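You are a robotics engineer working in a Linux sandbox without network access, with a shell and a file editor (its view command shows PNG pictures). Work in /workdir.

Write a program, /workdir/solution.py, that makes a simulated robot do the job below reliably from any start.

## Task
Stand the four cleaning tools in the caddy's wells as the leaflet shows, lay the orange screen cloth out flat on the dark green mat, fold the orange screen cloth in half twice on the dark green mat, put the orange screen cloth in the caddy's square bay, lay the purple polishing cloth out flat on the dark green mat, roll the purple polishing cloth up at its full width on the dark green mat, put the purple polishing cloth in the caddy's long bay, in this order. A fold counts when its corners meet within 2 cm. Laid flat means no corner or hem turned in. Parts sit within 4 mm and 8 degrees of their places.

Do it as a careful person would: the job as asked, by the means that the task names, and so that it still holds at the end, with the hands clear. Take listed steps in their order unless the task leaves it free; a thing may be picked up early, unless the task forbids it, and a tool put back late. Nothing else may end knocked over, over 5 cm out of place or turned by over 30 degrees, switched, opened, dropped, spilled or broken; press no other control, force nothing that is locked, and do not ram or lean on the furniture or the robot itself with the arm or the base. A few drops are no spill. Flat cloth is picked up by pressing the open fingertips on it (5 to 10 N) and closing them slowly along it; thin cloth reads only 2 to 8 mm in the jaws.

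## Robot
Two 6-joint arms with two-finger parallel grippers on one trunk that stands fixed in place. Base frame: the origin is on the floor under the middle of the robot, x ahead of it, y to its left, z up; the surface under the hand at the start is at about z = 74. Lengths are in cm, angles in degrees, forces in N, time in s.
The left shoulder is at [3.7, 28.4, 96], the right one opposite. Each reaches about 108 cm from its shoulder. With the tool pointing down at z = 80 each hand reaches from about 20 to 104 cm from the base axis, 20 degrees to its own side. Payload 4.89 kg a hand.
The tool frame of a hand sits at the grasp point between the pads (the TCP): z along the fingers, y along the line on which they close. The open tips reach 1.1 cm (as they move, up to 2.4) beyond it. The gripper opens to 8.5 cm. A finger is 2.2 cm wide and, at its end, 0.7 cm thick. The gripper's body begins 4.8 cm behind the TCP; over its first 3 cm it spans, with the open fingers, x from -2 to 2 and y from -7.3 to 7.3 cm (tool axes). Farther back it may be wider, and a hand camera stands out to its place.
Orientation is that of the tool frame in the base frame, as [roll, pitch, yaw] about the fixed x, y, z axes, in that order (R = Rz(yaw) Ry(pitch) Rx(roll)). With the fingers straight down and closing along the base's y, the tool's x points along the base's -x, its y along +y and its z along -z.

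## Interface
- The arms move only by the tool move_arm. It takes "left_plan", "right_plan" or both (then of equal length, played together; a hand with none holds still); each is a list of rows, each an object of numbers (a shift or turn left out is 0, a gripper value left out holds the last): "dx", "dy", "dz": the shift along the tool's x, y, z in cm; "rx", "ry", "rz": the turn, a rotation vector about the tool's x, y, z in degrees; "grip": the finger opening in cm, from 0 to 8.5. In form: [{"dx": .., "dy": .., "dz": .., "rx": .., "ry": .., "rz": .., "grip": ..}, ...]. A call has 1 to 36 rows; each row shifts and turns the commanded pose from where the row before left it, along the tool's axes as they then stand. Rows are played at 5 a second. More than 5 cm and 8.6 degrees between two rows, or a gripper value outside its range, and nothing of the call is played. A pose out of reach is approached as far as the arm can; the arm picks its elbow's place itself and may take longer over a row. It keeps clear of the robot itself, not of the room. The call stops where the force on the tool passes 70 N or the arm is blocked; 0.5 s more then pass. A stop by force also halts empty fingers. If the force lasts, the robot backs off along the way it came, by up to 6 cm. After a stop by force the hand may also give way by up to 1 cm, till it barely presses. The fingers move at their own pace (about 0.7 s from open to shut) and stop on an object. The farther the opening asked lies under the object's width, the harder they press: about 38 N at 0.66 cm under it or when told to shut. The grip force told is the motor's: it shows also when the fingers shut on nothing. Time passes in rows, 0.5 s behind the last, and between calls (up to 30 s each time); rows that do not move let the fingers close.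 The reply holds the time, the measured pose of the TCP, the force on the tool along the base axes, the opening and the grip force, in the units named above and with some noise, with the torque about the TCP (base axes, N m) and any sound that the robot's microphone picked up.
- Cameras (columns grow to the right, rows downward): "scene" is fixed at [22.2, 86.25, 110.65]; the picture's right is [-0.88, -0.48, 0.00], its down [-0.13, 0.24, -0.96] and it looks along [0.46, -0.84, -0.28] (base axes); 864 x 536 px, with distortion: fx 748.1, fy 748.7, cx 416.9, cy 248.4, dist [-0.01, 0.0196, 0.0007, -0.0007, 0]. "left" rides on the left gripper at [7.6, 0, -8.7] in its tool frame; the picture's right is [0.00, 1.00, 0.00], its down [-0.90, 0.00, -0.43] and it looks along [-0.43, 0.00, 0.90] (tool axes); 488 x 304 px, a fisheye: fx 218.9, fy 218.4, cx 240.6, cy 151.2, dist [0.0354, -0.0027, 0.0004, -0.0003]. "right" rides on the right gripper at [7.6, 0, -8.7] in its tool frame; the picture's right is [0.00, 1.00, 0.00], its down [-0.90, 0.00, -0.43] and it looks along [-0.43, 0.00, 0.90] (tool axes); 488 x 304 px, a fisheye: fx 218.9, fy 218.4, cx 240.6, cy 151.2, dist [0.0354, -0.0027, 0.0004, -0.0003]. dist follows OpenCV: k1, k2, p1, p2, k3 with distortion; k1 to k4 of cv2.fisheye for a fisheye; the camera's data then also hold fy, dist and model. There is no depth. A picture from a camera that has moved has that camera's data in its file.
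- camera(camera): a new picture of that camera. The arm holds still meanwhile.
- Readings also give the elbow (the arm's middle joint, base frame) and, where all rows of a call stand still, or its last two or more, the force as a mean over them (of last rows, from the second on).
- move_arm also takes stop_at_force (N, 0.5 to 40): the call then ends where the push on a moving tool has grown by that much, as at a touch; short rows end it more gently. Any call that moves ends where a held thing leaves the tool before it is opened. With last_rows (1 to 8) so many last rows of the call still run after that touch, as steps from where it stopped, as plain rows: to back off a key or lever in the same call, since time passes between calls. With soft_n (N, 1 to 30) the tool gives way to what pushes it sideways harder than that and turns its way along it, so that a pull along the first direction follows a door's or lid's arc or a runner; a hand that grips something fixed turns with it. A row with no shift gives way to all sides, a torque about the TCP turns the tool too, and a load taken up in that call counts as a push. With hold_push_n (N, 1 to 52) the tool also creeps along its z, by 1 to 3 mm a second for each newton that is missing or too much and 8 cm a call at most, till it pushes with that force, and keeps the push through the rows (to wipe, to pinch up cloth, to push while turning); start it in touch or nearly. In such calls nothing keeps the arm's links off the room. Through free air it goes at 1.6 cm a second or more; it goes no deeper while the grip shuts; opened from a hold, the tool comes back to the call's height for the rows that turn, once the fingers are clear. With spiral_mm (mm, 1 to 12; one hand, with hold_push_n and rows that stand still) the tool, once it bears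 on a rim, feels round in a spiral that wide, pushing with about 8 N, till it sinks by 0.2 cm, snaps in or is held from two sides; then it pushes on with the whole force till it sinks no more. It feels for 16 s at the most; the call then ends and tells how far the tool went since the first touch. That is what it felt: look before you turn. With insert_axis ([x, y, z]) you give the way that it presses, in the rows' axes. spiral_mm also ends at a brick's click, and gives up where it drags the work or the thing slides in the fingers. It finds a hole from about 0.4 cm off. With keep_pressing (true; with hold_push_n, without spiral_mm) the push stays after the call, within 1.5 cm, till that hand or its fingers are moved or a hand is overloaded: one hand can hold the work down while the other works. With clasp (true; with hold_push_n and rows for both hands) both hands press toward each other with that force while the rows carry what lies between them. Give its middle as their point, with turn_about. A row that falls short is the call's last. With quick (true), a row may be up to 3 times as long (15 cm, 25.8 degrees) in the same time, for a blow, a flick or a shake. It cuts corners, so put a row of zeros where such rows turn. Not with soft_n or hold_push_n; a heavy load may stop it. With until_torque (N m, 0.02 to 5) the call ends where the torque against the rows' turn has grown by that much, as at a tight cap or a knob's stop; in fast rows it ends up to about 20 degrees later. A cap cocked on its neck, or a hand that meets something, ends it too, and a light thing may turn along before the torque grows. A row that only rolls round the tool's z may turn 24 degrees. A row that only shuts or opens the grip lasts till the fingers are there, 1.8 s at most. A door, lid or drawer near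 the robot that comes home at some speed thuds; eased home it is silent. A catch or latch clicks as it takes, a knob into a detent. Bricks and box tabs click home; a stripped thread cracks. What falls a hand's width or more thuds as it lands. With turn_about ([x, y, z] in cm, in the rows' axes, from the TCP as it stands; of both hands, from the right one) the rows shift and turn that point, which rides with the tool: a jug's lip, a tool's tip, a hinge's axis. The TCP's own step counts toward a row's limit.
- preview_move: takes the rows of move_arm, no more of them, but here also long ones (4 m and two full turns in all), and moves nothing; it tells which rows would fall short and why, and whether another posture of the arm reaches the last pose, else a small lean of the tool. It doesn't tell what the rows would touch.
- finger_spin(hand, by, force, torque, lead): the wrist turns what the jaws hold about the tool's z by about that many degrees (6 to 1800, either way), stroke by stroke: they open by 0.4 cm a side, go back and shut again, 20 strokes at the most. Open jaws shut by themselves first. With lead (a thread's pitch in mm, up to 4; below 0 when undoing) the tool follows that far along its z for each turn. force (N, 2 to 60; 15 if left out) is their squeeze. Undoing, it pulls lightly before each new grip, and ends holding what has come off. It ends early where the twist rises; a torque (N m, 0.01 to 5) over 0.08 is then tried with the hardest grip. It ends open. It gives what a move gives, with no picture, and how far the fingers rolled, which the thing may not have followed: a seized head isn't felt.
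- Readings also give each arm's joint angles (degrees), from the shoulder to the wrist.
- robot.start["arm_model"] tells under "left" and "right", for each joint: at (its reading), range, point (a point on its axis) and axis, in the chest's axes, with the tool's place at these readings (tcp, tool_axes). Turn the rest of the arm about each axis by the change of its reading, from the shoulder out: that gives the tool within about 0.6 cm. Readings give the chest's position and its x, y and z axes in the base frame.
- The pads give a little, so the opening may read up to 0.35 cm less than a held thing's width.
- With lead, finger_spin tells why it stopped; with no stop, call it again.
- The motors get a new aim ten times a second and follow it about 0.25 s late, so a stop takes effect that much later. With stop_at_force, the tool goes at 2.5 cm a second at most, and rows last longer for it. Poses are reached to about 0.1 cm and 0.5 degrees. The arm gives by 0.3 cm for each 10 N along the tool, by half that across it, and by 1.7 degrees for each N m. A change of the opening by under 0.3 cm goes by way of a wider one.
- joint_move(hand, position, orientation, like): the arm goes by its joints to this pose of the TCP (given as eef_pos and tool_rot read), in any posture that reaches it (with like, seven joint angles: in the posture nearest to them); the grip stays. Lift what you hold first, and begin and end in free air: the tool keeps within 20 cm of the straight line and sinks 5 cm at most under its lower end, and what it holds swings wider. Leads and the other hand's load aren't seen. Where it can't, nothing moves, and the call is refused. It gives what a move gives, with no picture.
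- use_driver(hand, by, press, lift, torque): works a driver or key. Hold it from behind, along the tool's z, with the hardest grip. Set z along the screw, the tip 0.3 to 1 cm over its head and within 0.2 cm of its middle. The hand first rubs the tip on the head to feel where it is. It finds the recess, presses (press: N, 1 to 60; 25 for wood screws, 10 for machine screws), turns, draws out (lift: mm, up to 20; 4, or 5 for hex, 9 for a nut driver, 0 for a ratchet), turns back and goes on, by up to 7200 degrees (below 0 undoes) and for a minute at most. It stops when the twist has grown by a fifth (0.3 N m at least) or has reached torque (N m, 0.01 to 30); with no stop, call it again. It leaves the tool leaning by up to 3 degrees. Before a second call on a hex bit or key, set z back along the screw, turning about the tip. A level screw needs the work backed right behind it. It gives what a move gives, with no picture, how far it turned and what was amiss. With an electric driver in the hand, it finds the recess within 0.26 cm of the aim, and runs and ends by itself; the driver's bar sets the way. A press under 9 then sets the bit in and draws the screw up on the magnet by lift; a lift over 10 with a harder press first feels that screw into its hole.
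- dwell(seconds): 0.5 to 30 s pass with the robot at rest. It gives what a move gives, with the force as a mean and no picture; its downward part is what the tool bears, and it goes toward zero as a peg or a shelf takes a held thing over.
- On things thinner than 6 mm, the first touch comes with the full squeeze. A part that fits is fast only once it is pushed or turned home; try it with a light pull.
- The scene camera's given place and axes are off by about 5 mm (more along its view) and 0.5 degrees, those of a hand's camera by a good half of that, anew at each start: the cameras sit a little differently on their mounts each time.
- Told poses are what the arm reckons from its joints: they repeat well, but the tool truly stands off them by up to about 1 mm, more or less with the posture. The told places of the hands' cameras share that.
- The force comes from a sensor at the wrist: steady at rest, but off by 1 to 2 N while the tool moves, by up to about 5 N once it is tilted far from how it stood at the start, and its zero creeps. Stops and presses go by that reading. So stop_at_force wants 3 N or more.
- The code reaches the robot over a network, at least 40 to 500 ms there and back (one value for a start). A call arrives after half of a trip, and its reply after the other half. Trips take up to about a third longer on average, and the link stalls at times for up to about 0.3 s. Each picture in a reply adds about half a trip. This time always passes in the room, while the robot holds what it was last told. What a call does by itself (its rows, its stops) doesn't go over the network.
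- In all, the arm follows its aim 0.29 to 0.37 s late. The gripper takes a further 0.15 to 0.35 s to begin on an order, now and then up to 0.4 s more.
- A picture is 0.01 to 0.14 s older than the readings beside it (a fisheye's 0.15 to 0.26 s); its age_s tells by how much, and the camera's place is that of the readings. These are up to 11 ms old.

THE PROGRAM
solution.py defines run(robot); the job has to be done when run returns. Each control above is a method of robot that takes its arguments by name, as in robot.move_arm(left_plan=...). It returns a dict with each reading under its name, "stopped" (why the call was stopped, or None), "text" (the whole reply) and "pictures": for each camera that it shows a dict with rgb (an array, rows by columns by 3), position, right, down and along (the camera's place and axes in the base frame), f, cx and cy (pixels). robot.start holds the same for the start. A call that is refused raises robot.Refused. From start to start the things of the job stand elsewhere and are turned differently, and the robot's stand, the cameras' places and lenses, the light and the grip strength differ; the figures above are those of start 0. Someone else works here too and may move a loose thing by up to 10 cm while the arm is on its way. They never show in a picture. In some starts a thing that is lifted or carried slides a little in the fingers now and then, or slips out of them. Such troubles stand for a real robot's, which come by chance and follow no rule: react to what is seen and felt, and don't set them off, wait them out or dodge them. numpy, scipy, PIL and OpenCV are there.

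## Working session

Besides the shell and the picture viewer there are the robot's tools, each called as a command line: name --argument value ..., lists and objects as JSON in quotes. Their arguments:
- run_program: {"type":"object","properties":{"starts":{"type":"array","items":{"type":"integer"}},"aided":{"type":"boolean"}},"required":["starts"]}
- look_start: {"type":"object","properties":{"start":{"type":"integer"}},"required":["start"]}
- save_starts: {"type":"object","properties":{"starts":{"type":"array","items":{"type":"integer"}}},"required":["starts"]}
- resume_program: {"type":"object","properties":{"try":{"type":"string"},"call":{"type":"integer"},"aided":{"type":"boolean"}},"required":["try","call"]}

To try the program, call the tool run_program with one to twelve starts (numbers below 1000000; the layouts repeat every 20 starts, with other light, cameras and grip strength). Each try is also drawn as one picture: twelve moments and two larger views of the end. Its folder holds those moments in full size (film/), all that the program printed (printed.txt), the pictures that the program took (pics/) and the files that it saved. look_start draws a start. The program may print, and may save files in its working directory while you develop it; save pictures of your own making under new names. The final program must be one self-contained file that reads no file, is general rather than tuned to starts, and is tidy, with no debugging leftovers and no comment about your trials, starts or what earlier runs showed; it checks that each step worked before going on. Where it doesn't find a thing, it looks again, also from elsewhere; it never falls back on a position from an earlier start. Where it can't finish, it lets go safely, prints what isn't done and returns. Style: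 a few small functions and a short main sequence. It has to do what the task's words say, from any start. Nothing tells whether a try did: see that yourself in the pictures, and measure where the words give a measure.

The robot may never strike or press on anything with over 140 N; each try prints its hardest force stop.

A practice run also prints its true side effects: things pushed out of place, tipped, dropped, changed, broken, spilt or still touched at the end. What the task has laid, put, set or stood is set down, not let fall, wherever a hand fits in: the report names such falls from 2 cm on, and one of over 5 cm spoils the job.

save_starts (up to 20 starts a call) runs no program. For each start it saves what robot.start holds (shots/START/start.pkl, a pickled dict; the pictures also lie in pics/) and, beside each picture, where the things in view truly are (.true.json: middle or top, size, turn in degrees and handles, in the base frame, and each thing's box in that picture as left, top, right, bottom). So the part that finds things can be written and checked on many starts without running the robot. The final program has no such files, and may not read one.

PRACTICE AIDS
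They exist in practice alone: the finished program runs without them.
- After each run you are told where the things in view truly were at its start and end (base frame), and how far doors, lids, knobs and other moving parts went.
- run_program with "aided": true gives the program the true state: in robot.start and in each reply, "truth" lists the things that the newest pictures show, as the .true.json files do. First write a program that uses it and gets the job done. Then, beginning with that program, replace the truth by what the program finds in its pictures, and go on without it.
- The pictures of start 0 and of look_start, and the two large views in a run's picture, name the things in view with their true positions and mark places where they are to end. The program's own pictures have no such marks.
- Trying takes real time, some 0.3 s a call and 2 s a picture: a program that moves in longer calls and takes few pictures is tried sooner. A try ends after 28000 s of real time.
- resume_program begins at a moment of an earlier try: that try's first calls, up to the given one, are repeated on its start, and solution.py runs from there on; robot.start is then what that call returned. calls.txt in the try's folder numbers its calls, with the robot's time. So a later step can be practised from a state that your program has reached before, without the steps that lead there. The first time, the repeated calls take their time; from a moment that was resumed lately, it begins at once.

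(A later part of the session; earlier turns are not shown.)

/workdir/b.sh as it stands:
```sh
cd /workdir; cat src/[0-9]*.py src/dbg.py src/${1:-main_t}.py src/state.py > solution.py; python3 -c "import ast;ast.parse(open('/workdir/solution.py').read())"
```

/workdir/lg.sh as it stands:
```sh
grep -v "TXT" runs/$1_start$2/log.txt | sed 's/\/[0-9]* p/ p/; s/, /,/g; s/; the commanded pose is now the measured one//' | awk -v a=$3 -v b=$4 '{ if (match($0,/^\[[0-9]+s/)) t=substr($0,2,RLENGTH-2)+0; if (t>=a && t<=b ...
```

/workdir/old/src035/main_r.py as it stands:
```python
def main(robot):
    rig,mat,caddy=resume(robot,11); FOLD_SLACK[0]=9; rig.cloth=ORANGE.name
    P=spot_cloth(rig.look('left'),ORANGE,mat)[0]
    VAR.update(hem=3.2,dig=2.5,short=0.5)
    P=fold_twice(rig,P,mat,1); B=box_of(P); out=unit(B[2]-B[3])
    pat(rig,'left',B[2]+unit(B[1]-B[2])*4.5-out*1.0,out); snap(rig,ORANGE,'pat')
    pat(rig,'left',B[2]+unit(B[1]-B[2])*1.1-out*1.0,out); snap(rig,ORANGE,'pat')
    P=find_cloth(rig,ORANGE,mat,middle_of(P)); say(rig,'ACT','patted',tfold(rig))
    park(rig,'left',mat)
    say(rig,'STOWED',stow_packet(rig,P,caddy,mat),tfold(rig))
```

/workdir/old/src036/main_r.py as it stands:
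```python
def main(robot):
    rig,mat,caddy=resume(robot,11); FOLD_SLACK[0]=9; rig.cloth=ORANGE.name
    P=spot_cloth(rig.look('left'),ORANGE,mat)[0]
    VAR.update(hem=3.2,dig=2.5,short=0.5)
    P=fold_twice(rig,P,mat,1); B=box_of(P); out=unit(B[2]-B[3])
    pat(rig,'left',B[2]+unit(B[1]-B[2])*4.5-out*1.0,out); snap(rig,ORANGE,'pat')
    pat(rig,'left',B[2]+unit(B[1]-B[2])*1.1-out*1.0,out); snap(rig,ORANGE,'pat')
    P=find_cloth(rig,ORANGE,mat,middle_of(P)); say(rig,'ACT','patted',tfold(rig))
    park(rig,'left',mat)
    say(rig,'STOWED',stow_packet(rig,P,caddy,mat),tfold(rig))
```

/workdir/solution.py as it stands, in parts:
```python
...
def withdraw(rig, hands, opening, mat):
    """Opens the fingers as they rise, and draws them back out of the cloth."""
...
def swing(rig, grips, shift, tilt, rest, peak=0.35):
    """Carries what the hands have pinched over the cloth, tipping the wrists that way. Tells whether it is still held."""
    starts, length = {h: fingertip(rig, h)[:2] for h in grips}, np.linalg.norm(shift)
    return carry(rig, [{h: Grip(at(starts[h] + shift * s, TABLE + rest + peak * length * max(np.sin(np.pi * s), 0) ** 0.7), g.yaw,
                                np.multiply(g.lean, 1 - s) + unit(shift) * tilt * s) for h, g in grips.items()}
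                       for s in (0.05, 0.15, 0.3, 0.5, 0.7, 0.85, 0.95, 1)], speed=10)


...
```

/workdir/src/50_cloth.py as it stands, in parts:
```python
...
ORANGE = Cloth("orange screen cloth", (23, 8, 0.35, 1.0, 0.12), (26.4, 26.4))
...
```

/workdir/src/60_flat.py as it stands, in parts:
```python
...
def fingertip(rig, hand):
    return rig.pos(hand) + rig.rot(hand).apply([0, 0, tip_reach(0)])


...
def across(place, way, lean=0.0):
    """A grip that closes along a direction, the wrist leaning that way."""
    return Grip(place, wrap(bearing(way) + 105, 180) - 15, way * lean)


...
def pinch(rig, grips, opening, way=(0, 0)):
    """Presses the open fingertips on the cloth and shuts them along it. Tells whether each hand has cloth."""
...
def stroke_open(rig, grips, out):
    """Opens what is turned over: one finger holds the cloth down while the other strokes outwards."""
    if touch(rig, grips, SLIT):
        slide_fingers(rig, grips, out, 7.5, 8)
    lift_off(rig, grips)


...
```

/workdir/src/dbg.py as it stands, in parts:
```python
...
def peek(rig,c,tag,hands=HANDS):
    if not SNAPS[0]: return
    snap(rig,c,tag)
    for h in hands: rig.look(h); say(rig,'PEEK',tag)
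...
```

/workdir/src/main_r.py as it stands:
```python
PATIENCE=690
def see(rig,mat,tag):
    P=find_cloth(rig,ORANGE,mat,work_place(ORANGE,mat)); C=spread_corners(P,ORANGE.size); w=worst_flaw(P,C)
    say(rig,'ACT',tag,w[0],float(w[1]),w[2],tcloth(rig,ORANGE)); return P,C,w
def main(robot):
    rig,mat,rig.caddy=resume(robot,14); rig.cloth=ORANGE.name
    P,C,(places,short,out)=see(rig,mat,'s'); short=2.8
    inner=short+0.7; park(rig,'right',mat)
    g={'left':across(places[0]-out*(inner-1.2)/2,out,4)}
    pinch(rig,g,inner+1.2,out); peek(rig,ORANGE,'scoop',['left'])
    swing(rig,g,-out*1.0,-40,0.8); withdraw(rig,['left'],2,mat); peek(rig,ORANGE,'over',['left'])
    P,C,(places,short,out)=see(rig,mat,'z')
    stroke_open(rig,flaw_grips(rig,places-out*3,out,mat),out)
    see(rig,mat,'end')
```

View /workdir/v/a.png

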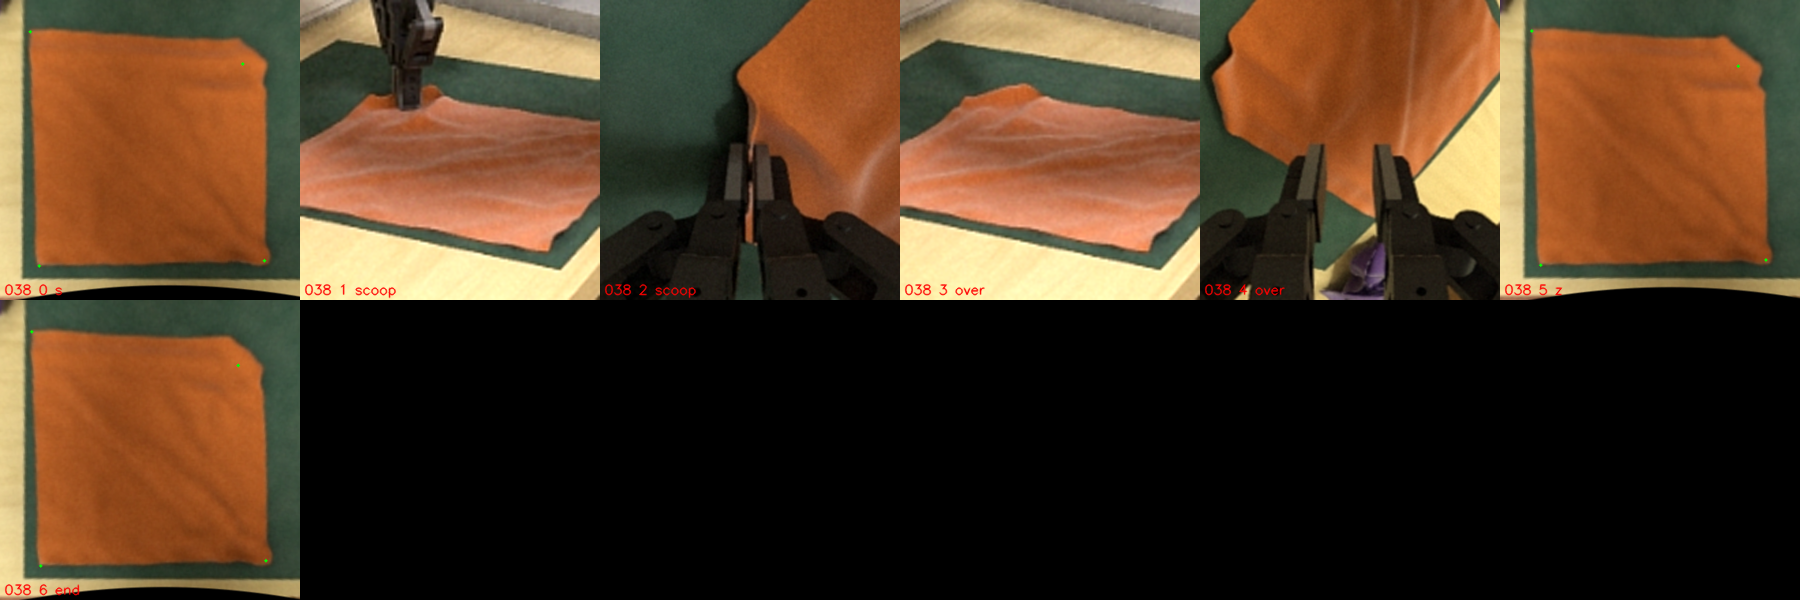

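```bash
cd /workdir && python3 - <<'EOF'
s=open('src/main_r.py').read()
s=s[:s.index("    pinch(rig,g")]+'''    pinch(rig,g,inner+1.2,out)
    swing(rig,g,-out*4.0,50,1.0); tip=fingertip(rig,'left')[:2]; withdraw(rig,['left'],2,mat); peek(rig,ORANGE,'over',['left'])
    for k in range(2):
        stroke_open(rig,{'left':across(tip+out*(6*k-1.8),out)},out); peek(rig,ORANGE,'stroke',['left'])
    see(rig,mat,'end')
'''
open('src/main_r.py','w').write(s)
EOF
sh b.sh main_r
```

```text
(no output)
```

resume_program --try "036_start14" --call 229 --aided true

```text
start 14: the program ran to its end; ended at 554 s after 29 calls; force stops 0; side effects: none; picture: runs/039_start14/film.png
truly, at the start (base frame, cm): cleaning caddy middle [67.0, -48.9, 75.7], turned -104.0 degrees; swab tube middle [68.1, -14.6, 78.2], turned 92.0 degrees; screen cleaner bottle middle [67.0, -21.9, 80.2], turned -141.0 degrees; keyboard brush middle [62.9, -28.6, 80.0], turned -86.0 degrees; air blower middle [76.1, -8.4, 80.3], turned 62.0 degrees; orange screen cloth middle [55.5, 25.9, 76.1], its own corners [[57.5, 25.9, 74.1], [54.5, 17.5, 74.1], [55.7, 18.1, 74.3], [48.9, 35.0, 74.1]], 19% lying open; dark green mat top [64.8, -3.0, 74.0], turned -90.0 degrees; caddy's square bay top [61.8, -43.3, 74.4], turned -104.0 degrees; purple polishing cloth middle [83.0, 26.4, 75.9], its own corners [[76.5, 25.1, 74.1], [76.6, 17.5, 76.4], [88.2, 18.6, 74.3], [93.1, 37.1, 74.1]], 32% lying open; caddy's long bay top [64.9, -57.4, 74.4], turned -104.0 degrees; leaflet middle [98.4, -33.0, 87.3], turned -94.0 degrees
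truly, at the end (base frame, cm): cleaning caddy middle [67.0, -48.9, 75.7], turned -104.0 degrees; swab tube middle [73.7, -44.1, 78.6], turned 52.0 degrees; screen cleaner bottle middle [81.4, -42.0, 80.6], turned -152.0 degrees; keyboard brush middle [71.7, -52.2, 80.4], turned -86.0 degrees; air blower middle [78.9, -49.7, 80.7], turned 72.0 degrees; orange screen cloth middle [60.2, 2.0, 74.3], its own corners [[47.7, -11.1, 75.6], [47.1, 14.5, 74.1], [73.6, 15.4, 74.1], [70.0, -7.5, 74.9]], 92% lying open; dark green mat top [64.8, -3.0, 74.0], turned -90.0 degrees; caddy's square bay top [61.8, -43.3, 74.4], turned -104.0 degrees; purple polishing cloth middle [83.0, 26.4, 75.9], its own corners [[76.5, 25.1, 74.1], [76.6, 17.5, 76.4], [88.2, 18.6, 74.3], [93.1, 37.1, 74.1]], 32% lying open; caddy's long bay top [64.9, -57.4, 74.4], turned -104.0 degrees
```

```bash
cd /workdir; sh lg.sh 039 14 0 9999 | grep -v PEEK; HALF=17 python3 al.py 039 300 4 '.*'
```

```text
[501s p1] ACT s [[71.56,-9.95]] 2.01 [0.72,-0.7] T [22.6 25.7 26.6 24.4] top 1.6 open 0.95
[512s p1] pinched [0.24] [0.1]
[520s p2] SNAP over [[47.6,-11.1,75.6],[47.0,14.5,74.1],[73.6,15.5,74.1],[67.0,-5.1,75.1]] 76.1 [2.05,8.47]
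[535s p4] SNAP stroke [[47.7,-11.1,75.6],[47.1,14.5,74.1],[73.6,15.4,74.1],[70.2,-7.8,75.2]] 75.6 [7.48,8.47]
[549s p6] SNAP stroke [[47.7,-11.1,75.6],[47.1,14.5,74.1],[73.6,15.4,74.1],[70.0,-7.5,74.9]] 75.6 [7.57,8.47]
[553s p8] ACT end [[70.15,-7.71]] 4.5 [0.72,-0.7] T [22.6 25.7 26.5 23.2] top 1.6 open 0.92
```

View /workdir/v/a.png

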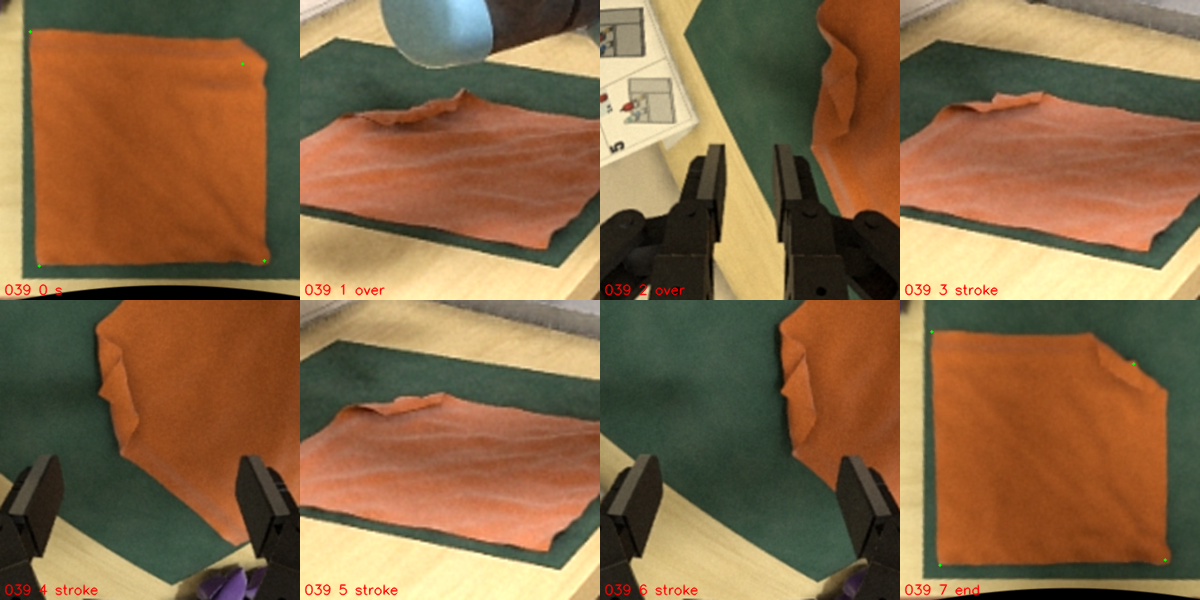

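```bash
cd /workdir && wc -l src/*.py && cat src/10_core.py src/20_view.py
```

```text
  165 src/10_core.py
  179 src/20_view.py
  216 src/30_caddy.py
  308 src/40_tools.py
  150 src/50_cloth.py
  365 src/60_flat.py
  234 src/70_fold.py
   46 src/80_main.py
   33 src/base0.py
   71 src/dbg.py
   39 src/main_f.py
   21 src/main_p.py
   14 src/main_q.py
   14 src/main_r.py
    8 src/main_t.py
    7 src/state.py
 1870 total
"""Packs the cleaning caddy: four tools in their wells, one cloth folded, one rolled.

Lengths are in cm and angles in degrees, in the robot's base frame unless said otherwise.
"""
from collections import namedtuple
from itertools import permutations

import cv2
import numpy as np
from scipy import ndimage
from scipy.optimize import least_squares
from scipy.spatial.transform import Rotation

HANDS = ("left", "right")
SIDE = {"left": 1, "right": -1}
BASE = {"left": (6.0, 42.0), "right": (6.0, -42.0)}      # where each arm's first axis stands
TABLE = 74.0
TRAVEL = TABLE + 22          # a height of the TCP that clears all that stands on the table
TO_WALL = 76.0               # from the mat's middle to the wall on the right
ROOM = {"wall": -np.inf}     # that wall's y, once the mat is found
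OPEN = 8.5
UP = np.array([0.0, 0.0, 1.0])
PATIENCE = 4000              # seconds after which a cloth that will not lie flat is given up
CHANCE = np.random.default_rng(0)           # varies repeated tries


class Failed(Exception):
    """A step could not be done."""


# ---------------------------------------------------------------- geometry

def unit(v):
    return np.asarray(v, float) / (np.linalg.norm(v) + 1e-9)


def dist(a, b):
    return np.linalg.norm(np.subtract(a, b), axis=-1)


def heading(angle):
    return np.array([np.cos(np.radians(angle)), np.sin(np.radians(angle))])


def bearing(v):
    return np.degrees(np.arctan2(v[1], v[0]))


def wrap(angle, period=360):
    return (angle + period / 2) % period - period / 2


def turned(xy, angle):
    c, s = heading(angle)
    return np.asarray(xy, float) @ np.array([[c, s], [-s, c]])


def at(xy, z):
    """Points of the plane, lifted to the height z."""
    xy = np.asarray(xy, float)[..., :2]
    return np.concatenate([xy, np.broadcast_to(z, xy.shape[:-1])[..., None]], -1)


# ---------------------------------------------------------------- arms

DOWN = Rotation.from_euler("y", 180, degrees=True)
Pose = namedtuple("Pose", "pos rot grip", defaults=(None, None, None))


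def leaning(towards, angle):
    """The turn that tips what is upright towards a level direction."""
    return Rotation.from_rotvec(np.cross(UP, at(unit(towards), 0)) * angle, degrees=True)


def facing(yaw=0.0, lean=0.0):
    """Fingers down and camera looking along yaw, the wrist leaning that way by lean."""
    return leaning(heading(yaw), lean) * Rotation.from_euler("z", yaw, degrees=True) * DOWN


def lean_and_yaw(rot):
    q = (rot * DOWN.inv()).as_quat()
    yaw = wrap(2 * np.degrees(np.arctan2(q[2], q[3])))
    return np.append((rot * facing(yaw).inv()).as_rotvec(degrees=True), yaw)


class Rig:
    """The robot, moved by poses in the base frame."""

    def __init__(self, robot):
        self.robot, self.state, self.settled, self.caddy = robot, robot.start, False, None
        self.mount = {hand: np.zeros(6) for hand in HANDS}
        self.asked = {hand: self.width(hand) if self.state[hand + "_grip_force"] < 5 else 0.0 for hand in HANDS}

    def pos(self, hand):
        return np.array(self.state[hand + "_eef_pos"], float)

    def rot(self, hand):
        return Rotation.from_euler("xyz", self.state[hand + "_tool_rot"], degrees=True)

    def width(self, hand):
        return self.state[hand + "_grip_width"]

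    def force(self, hand):
        return np.array(self.state.get(hand + "_mean force", self.state[hand + "_contact_force"]), float)

    def settle(self):
        if not self.settled:
            self.state, self.settled = self.robot.dwell(seconds=0.5), True

    def look(self, hand):
        self.settle()
        picture = self.robot.camera(camera=hand)["pictures"][hand]
        return View(picture, self.mount[hand], Pose(self.pos(hand), self.rot(hand), self.width(hand)))

    def rows(self, paths, speed):
        """Rows that take the hands through their poses in step; a wrist never turns round the back."""
        now = {h: (self.pos(h), lean_and_yaw(self.rot(h)), self.asked[h]) for h in paths}
        rows = {h: [] for h in paths}
        for poses in zip(*paths.values()):
            goal = {h: (now[h][0] if p.pos is None else np.asarray(p.pos, float),
                        now[h][1] if p.rot is None else lean_and_yaw(p.rot),
                        now[h][2] if p.grip is None else p.grip) for h, p in zip(paths, poses)}
            count = int(max(max(dist(now[h][0], goal[h][0]) * 5 / speed,
                                (dist(now[h][1][:3], goal[h][1][:3]) + abs(now[h][1][3] - goal[h][1][3])) / 8.5)
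                            for h in paths)) + 1
            for h in paths:
                places, angles, grips = (np.linspace(a, b, count + 1) for a, b in zip(now[h], goal[h]))
                rots = [Rotation.from_rotvec(a[:3], degrees=True) * facing(a[3]) for a in angles]
                for i in range(count):
                    back = rots[i].inv()
                    step = [*back.apply(places[i + 1] - places[i]), *(back * rots[i + 1]).as_rotvec(degrees=True),
                            np.clip(grips[i + 1], 0, OPEN)]
                    rows[h].append(dict(zip(("dx", "dy", "dz", "rx", "ry", "rz", "grip"), map(float, step))))
            now = goal
        return rows

    def play(self, rows, **options):
        """Plays rows for the named hands. Tells why it stopped, if it did."""
        for first in range(0, len(next(iter(rows.values()))), 36):
            part = {h: r[first:first + 36] for h, r in rows.items()}
            self.state = self.robot.move_arm(**{h + "_plan": r for h, r in part.items()}, **options)
            self.settled = False
            self.asked.update({h: row["grip"] for h in part for row in part[h] if "grip" in row})
            if self.state["stopped"]:
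                break
        return self.state["stopped"]

    def move(self, paths, speed=24.0, **options):
        """Takes each named hand through its pose or list of poses. Tells why it didn't get there, if it didn't."""
        paths = {h: [p] if isinstance(p, Pose) else p for h, p in paths.items()}
        stopped = self.play(self.rows(paths, speed), **options)
        short = not options and any(p[-1].pos is not None and dist(p[-1].pos, self.pos(h)) > 2 for h, p in paths.items())
        if short: log('   SHORT', self.state['clock'], [(p[-1].pos, self.pos(h)) for h, p in paths.items()])  #DEV
        return stopped or ("fell short" if short else None)

    def grip(self, hands, opening, rows, **options):
        """Brings the fingers of one hand, or of several, to an opening over so many rows."""
        hands = [hands] if hands in HANDS else hands
        return self.play({h: [{"grip": float(g)} for g in np.linspace(min(self.width(h), OPEN), opening, rows + 1)[1:]]
                          for h in hands}, **options)

    def still(self, hand, rows, **options):
        return self.play({hand: [{}] * rows}, **options)


# ---------------------------------------------------------------- pictures

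WOOD = np.array([200.0, 178.0, 122.0])      # pictures are balanced so that the table has this colour


def tip_reach(opening):
    """How far the fingertips reach beyond the TCP."""
    return np.interp(opening, [0, 2, 4, 6, 8.5], [2.4, 2.35, 2.15, 1.8, 1.1])


def sample(image, pixels):
    """The image's values at sub-pixel places; zero outside it."""
    pixels = np.asarray(pixels, np.float32)
    flat = pixels.reshape(-1, 2)
    padded = np.resize(flat, (len(flat) // 1024 + 1, 1024, 2))
    values = cv2.remap(image.astype(np.float32), padded, None, cv2.INTER_LINEAR)
    return values.reshape(-1, *image.shape[2:])[:len(flat)].reshape(pixels.shape[:-1] + image.shape[2:])


def grown(mask, radius):
    """The mask widened by so many pixels, or narrowed if that is negative."""
    disc = cv2.getStructuringElement(cv2.MORPH_ELLIPSE, (2 * int(abs(radius)) + 1,) * 2)
    return (cv2.dilate if radius > 0 else cv2.erode)(mask.astype(np.uint8), disc) > 0


def largest(mask):
    labels, count = ndimage.label(mask)
    return labels == 1 + np.argmax(np.bincount(labels.ravel())[1:]) if count else mask


class View:
    """A picture of a hand's camera; mount is the camera's shift and turn from its told place."""

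    def __init__(self, picture, mount, hand_pose):
        self.picture, self.hand_pose = picture, hand_pose
        self.centre = np.array([picture["cx"], picture["cy"]])
        self.focal = np.array([picture["f"], picture["fy"]])
        self.remount(mount)
        self.free = self.unhidden()
        self.balance(np.ones(3))
        wood = self.colour(45, 13, 0.2, 0.6, 0.3)
        if wood.sum() > 1500:
            self.balance(WOOD / np.median(self.rgb[wood], 0))

    def remount(self, mount):
        axes = np.array([self.picture[k] for k in ("right", "down", "along")], float)
        self.eye = np.array(self.picture["position"], float) + mount[:3] @ axes
        self.axes = Rotation.from_rotvec(mount[3:], degrees=True).as_matrix() @ axes

    def balance(self, gains):
        self.rgb = (self.picture["rgb"] * gains).astype(np.float32)
        hsv = cv2.cvtColor(cv2.GaussianBlur(self.rgb, (0, 0), 0.6) / 255, cv2.COLOR_RGB2HSV)
        self.hue, self.sat, self.val = cv2.split(hsv)

    def colour(self, hue, spread, min_sat, max_sat=1.0, min_val=0.06, max_val=9.0):
        return (self.free & (abs(wrap(self.hue - hue)) <= spread) & (self.sat >= min_sat) & (self.sat <= max_sat)
                & (self.val >= min_val) & (self.val <= max_val))

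    def unhidden(self):
        """Where the picture shows the room, not the gripper or the lens's rim."""
        pos, rot, opening = self.hand_pose
        gap, tip = opening / 2 - 0.1, tip_reach(opening) + 0.1
        hidden = np.zeros(self.picture["rgb"].shape[:2], np.uint8)
        finger = [(1.25, gap, tip), (1.25, gap + 1.5, tip), (1.25, gap, tip - 4), (1.25, gap + 1.9, tip - 4)]
        links = [(1.7, gap, tip - 3.8), (1.7, gap + 3.3, tip - 4.2), (2.1, 0.6, -7), (2.1, gap + 3.6, -8)]
        body = [(3.2, 0, -5.7), (3.2, 4, -5.7), (1, 0, -5.7), (1, 4, -5.7), (4, 0, -9), (4, 4, -9)]
        for part in (finger, links, body):
            for side in (1, -1):
                corners = np.vstack([np.multiply(part, (1, side, 1)), np.multiply(part, (-1, side, 1))])
                outline = cv2.convexHull(self.pixels(pos + rot.apply(corners)).astype(np.int32))
                cv2.fillConvexPoly(hidden, outline, 1)
        rows, columns = np.indices(hidden.shape)
        return (hidden == 0) & (np.hypot(columns - self.centre[0], rows - self.centre[1]) < 1.12 * self.focal[0])

    def bent(self, angle):
        return angle * np.polyval([*self.picture["dist"][3::-1], 1.0], angle * angle)

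    def pixels(self, points):
        q = (np.asarray(points, float) - self.eye) @ self.axes.T
        off = np.hypot(q[..., 0], q[..., 1]) + 1e-9
        return self.centre + self.focal * q[..., :2] * (self.bent(np.arctan2(off, q[..., 2])) / off)[..., None]

    def rays(self, pixels):
        q = (np.asarray(pixels, float) - self.centre) / self.focal
        off = np.linalg.norm(q, axis=-1) + 1e-9
        angles = np.linspace(0, 1.6, 400)
        angle = np.interp(off, self.bent(angles), angles)
        return at(q * (np.sin(angle) / off)[..., None], np.cos(angle)) @ self.axes

    def on_plane(self, pixels, z=TABLE):
        rays = self.rays(pixels)
        return self.eye[:2] + rays[..., :2] * ((z - self.eye[2]) / np.minimum(rays[..., 2], -0.05))[..., None]

    def patch(self, mask, z=TABLE):
        """The places, at the height z, of a mask's pixels."""
        return self.on_plane(np.argwhere(mask)[:, ::-1], z)

    def across(self, points, normals, reach):
        """Lines of pixels, four to a pixel, through level edges and along their normals."""
        middle = self.pixels(points)
        along = self.pixels(points + at(turned(normals, 90), 0) * 0.1) - middle
        out = turned(along, 90) / np.linalg.norm(along, axis=-1, keepdims=True)
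        out *= np.sign(np.sum(out * (self.pixels(points + at(normals, 0) * 0.1) - middle), -1, keepdims=True))
        return middle[:, None] + out[:, None] * np.linspace(-reach, reach, 8 * reach + 1)[:, None]


# ---------------------------------------------------------------- the mat and the cameras' mounts

Frame = namedtuple("Frame", "centre yaw")


def placed(frame, xy):
    return frame.centre + turned(xy, frame.yaw)


def within(frame, xy):
    return turned(np.asarray(xy)[..., :2] - frame.centre, -frame.yaw)


def green(view):
    return view.colour(145, 40, 0.17, 0.7, 0.08, 0.6)


def wooden(view):
    return view.colour(43, 10, 0.25, 0.6, 0.3)


def outline(size, step):
    """Points round a rectangle, with their outward normals."""
    points, normals = [], []
    for normal in np.array([(1, 0), (0, 1), (-1, 0), (0, -1)]):
        half = abs(normal[::-1] @ size) / 2 - 0.6
        for s in np.arange(-half, half, step):
            points.append(normal * size / 2 + normal[::-1] * s)
            normals.append(normal)
    return np.array(points), np.array(normals, float)


def spot_mat(view):
    """The mat's rough frame and size, or None if this view doesn't show all of it."""
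    points = view.patch(largest(grown(grown(green(view), -2), 2)))
    if len(points) < 3000:
        return None
    centre, size, yaw = cv2.minAreaRect(points.astype(np.float32))
    size = np.array(size if abs(wrap(yaw, 180)) < 45 else size[::-1])
    return (Frame(np.array(centre), wrap(yaw, 90)), size) if 35 < size.min() and size.max() < 42 else None


def mat_edge(view, mat, size):
    """Pixels on the border between mat and table."""
    points, normals = outline(size, 0.5)
    lines = view.across(at(placed(mat, points), TABLE), turned(normals, mat.yaw), 12)
    red = sample(view.rgb[..., 0], lines)
    dark, light = red[:, :12].mean(1, keepdims=True), red[:, -12:].mean(1, keepdims=True)
    share = np.clip(((light - red) / (light - dark + 1e-3) - 0.3) / 0.4, 0, 1).mean(1, keepdims=True)
    is_mat, is_wood = sample(green(view), lines), sample(wooden(view), lines)
    clean = (is_mat[:, :12].mean(1) > 0.8) & (is_wood[:, -12:].mean(1) > 0.8) & ((is_mat + is_wood).mean(1) > 0.8)
    return (lines[:, 0] + share * (lines[:, -1] - lines[:, 0]))[clean]


def calibrate(views, mat, size):
    """The mounts with which the mat's edges agree in the views of both hands, and the mat's frame and size."""
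    shots = [(k, view, mat_edge(view, mat, size + 0.8)) for k, hand in enumerate(HANDS) for view in views[hand]]

    def misses(p):
        mounts, glare, frame, extent = p[:12].reshape(2, 6), p[12:14], Frame(p[14:16], p[16]), p[17:]
        result = [0.2 * p[:14]]
        for k, view, edge in shots:
            view.remount(mounts[k])
            points = at(view.on_plane(edge), TABLE)
            pixel = dist(points, view.eye) / view.focal[0]
            result.append((abs(within(frame, points)) - extent / 2).max(1) + glare[k] * pixel)
        return np.concatenate(result)

    fit = least_squares(misses, [0] * 14 + [*mat.centre, mat.yaw, *size], loss="soft_l1", f_scale=0.05).x
    misses(fit)
    return dict(zip(HANDS, fit[:12].reshape(2, 6))), Frame(fit[14:16], fit[16]), fit[17:]
```

```bash
cd /workdir && cat src/50_cloth.py
```

```text
# ---------------------------------------------------------------- seeing cloth

Cloth = namedtuple("Cloth", "name colour size")
ORANGE = Cloth("orange screen cloth", (23, 8, 0.35, 1.0, 0.12), (26.4, 26.4))
PURPLE = Cloth("purple polishing cloth", (272, 45, 0.15, 1.0, 0.03), (35.4, 24.4))
CAMERA = np.array([7.6, 0.0, -8.7])      # a hand camera's place in its tool frame
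MAT_HALF = 19.5
BRINK = 21.5                 # from the mat's middle to the table's near edge
STEP = 0.25                  # the spacing of an outline's points
ROUND = np.array([(1, -1), (1, 1), (-1, 1), (-1, -1)])        # a rectangle's corners, anticlockwise


def area(points):
    return cv2.contourArea(np.asarray(points, np.float32), True)


def middle_of(points):
    return (points.min(0) + points.max(0)) / 2


def gaps(points, places):
    return dist(np.asarray(places)[..., None, :], points).min(-1)


def nearest(points, places):
    return points[dist(np.asarray(places)[..., None, :], points).argmin(-1)]


def sides_of(corners):
    return np.stack([corners, np.roll(corners, -1, 0)], 1)


def outward(side):
    return turned(unit(side[1] - side[0]), -90)


def table_top(view, mat):
    """Where the picture shows the table and what lies on it."""
    seen = view.patch(largest(grown(grown(wooden(view) | green(view), 2), -4)))
    mask = np.zeros(view.free.shape, np.uint8)
    if len(seen):
        hull = cv2.convexHull(np.clip(seen, mat.centre - [BRINK + 1, 75], mat.centre + [45, 53]).astype(np.float32))[:, 0]
        border = np.linspace(hull, np.roll(hull, -1, 0), 30, axis=1).reshape(-1, 2)
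        cv2.fillPoly(mask, [view.pixels(at(border, TABLE)).astype(np.int32)], 1)
    return mask > 0


def spot_cloth(view, cloth, mat, z=TABLE + 0.2):
    """The cloth's outline on the table, anticlockwise, and whether all of it is in view; or None, False."""
    mask = view.colour(*cloth.colour) & table_top(view, mat)
    mask = ndimage.binary_fill_holes(mask & grown(largest(grown(grown(mask, 1), -3)), 9))
    if mask.sum() < 150:
        return None, False
    fine = cv2.resize(cv2.GaussianBlur(mask.astype(np.float32), (0, 0), 0.6), None, fx=3, fy=3) > 0.5
    contours, _ = cv2.findContours(fine.astype(np.uint8), cv2.RETR_EXTERNAL, cv2.CHAIN_APPROX_NONE)
    points = view.on_plane((max(contours, key=cv2.contourArea)[:, 0] - 1) / 3, z)
    points = ndimage.gaussian_filter1d(points if area(points) > 0 else points[::-1], 2, 0, mode="wrap")
    way = np.cumsum(dist(points, np.roll(points, 1, 0)))
    even = np.stack([np.interp(np.arange(0, way[-1], STEP), way, c, period=way[-1]) for c in points.T], 1)
    whole = not (grown(mask, 2) & ~view.free).any() and not mask[:2].any()
    return even, whole


def look_down(rig, hand, place, distance=45.0):
    """A view with a place on the table in the middle of what the fingers leave free."""
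    for lean in range(0, 40, 3):
        rot = facing(0, 4 - lean)
        pos = at(place, TABLE) - rot.apply(CAMERA + distance * unit([-0.18, 0, 1]))
        if spare_reach(hand, pos, rot) > 1:
            break
    return look_from(rig, hand, pos, pos[2] - TABLE, 0, 4 - lean)


def park(rig, hand, mat):
    """Takes a hand out of the other one's way."""
    if dist(rig.pos(hand), resting(hand, mat).pos) > 3:
        travel(rig, {hand: resting(hand, mat)})


def find_cloth(rig, cloth, mat, near):
    """The outline of the whole cloth, seen from above it."""
    rig.cloth = cloth.name  #DEV
    for place in (near, *(mat.centre + shift for shift in ((0, 0), (5, 32), (0, -35)))):
        for distance in cloth.size[0] + np.array([11, 11, 19]):
            hand, other = HANDS if place[1] > mat.centre[1] - 20 else HANDS[::-1]
            park(rig, other, mat)
            points, whole = spot_cloth(look_down(rig, hand, place, distance), cloth, mat)
            if points is None or not 60 < area(points) < 1.3 * np.prod(cloth.size):
                break
            if whole and dist(middle_of(points), place) < 12:
                return points
            place = middle_of(points)
    raise Failed(f"the {cloth.name} was not found")


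def spread_corners(points, size, suspect=(0, 0)):
    """Where a sheet's corners would lie if all that is turned in were opened out; in doubt, towards suspect."""
    def fit(frame):
        outside = (abs(within(frame, points)) - half).max(1)
        return np.sum(np.exp(-(outside / 0.5) ** 2) - np.clip(outside - 0.6, 0, 2)) + 8 * frame.centre @ suspect

    half, frames = np.divide(size, 2), []
    for yaw in np.arange(-45, 135, 0.75):
        local = turned(points, -yaw)
        low, high = np.percentile(local, [3, 97], axis=0)
        slack = half - (high - low) / 2
        frames += [Frame(turned((low + high) / 2 + slack * shift, yaw), yaw) for shift in grid((0, 0), 1, 1).reshape(-1, 2)]
    return placed(max(frames, key=fit), ROUND * half)


def sharp_corner(points, near):
    """Where the outline's two edges beside a corner would meet."""
    ring = np.roll(points, -np.argmin(dist(points, near)), 0)
    edges = ring[12:32], ring[-32:-12]
    normals = [outward((edge[:4].mean(0), edge[-4:].mean(0))) for edge in edges]
    return near + np.linalg.lstsq(normals, [n @ (edge.mean(0) - near) for n, edge in zip(normals, edges)], rcond=0.5)[0]


def worst_flaw(points, corners):
    """Where the outline falls most short of the flat cloth's (a place, or several along a hem), by how much, and the way out."""
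    border = np.linspace(corners, np.roll(corners, -1, 0), 6, endpoint=False, axis=1).reshape(-1, 2)
    short = np.array([-cv2.pointPolygonTest(points.astype(np.float32), tuple(p), True) - 0.4 for p in border])
    hem_short = np.sort(short.reshape(4, 6)[:, 1:])[:, 1]
    short[::6] = np.maximum(short[::6], gaps(points, [sharp_corner(points, c) for c in corners]))
    k, hem = np.argmax(short), np.argmax(hem_short)
    if hem_short[hem] > max(0.7, short[k] / 3):
        return nearest(points, border[6 * hem + 1:6 * hem + 6]), max(hem_short[hem] + 0.8, short[k]), outward(sides_of(corners)[hem])
    return nearest(points, border[[k]]), short[k], unit(outward(border[[k - 1, k]]) + outward(border[[k, k - 23]]))


def bends(points, reach):
    """How sharply the outline turns at each point, over some reach either way."""
    ahead, behind = (np.roll(points, k * int(reach / STEP), 0) for k in (-1, 1))
    return wrap(bearing((ahead - points).T) - bearing((points - behind).T))


def hems(points, size):
    """The outline's straight stretches from corner to corner: how much like a whole hem each is, its ends, their bends."""
    tight, wide = bends(points, 1.5), bends(points, 5)
    corners = np.flatnonzero((tight + wide == ndimage.maximum_filter1d(tight + wide, 13, mode="wrap")) & (tight + wide > 50))
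    for pair in map(list, permutations(corners, 2)):
        ends, span = points[pair], dist(*points[pair])
        inset = (ends[0] - np.roll(points, -pair[0], 0)) @ outward(ends)
        crooked = abs(inset[:(pair[1] - pair[0]) % len(points)]).max()
        if 17.5 < span < size[0] + 2.5 and crooked < 3.5:
            cornered = np.sum(1.4 * np.exp(-((wide[pair] - 90) / 22) ** 2) + np.minimum(tight[pair], 80) / 60)
            misfit = min(abs(span - np.array(size)))
            yield cornered + min(inset.max(), 22) / 8 - 0.3 * crooked - 0.2 * misfit, ends, wide[pair]
```

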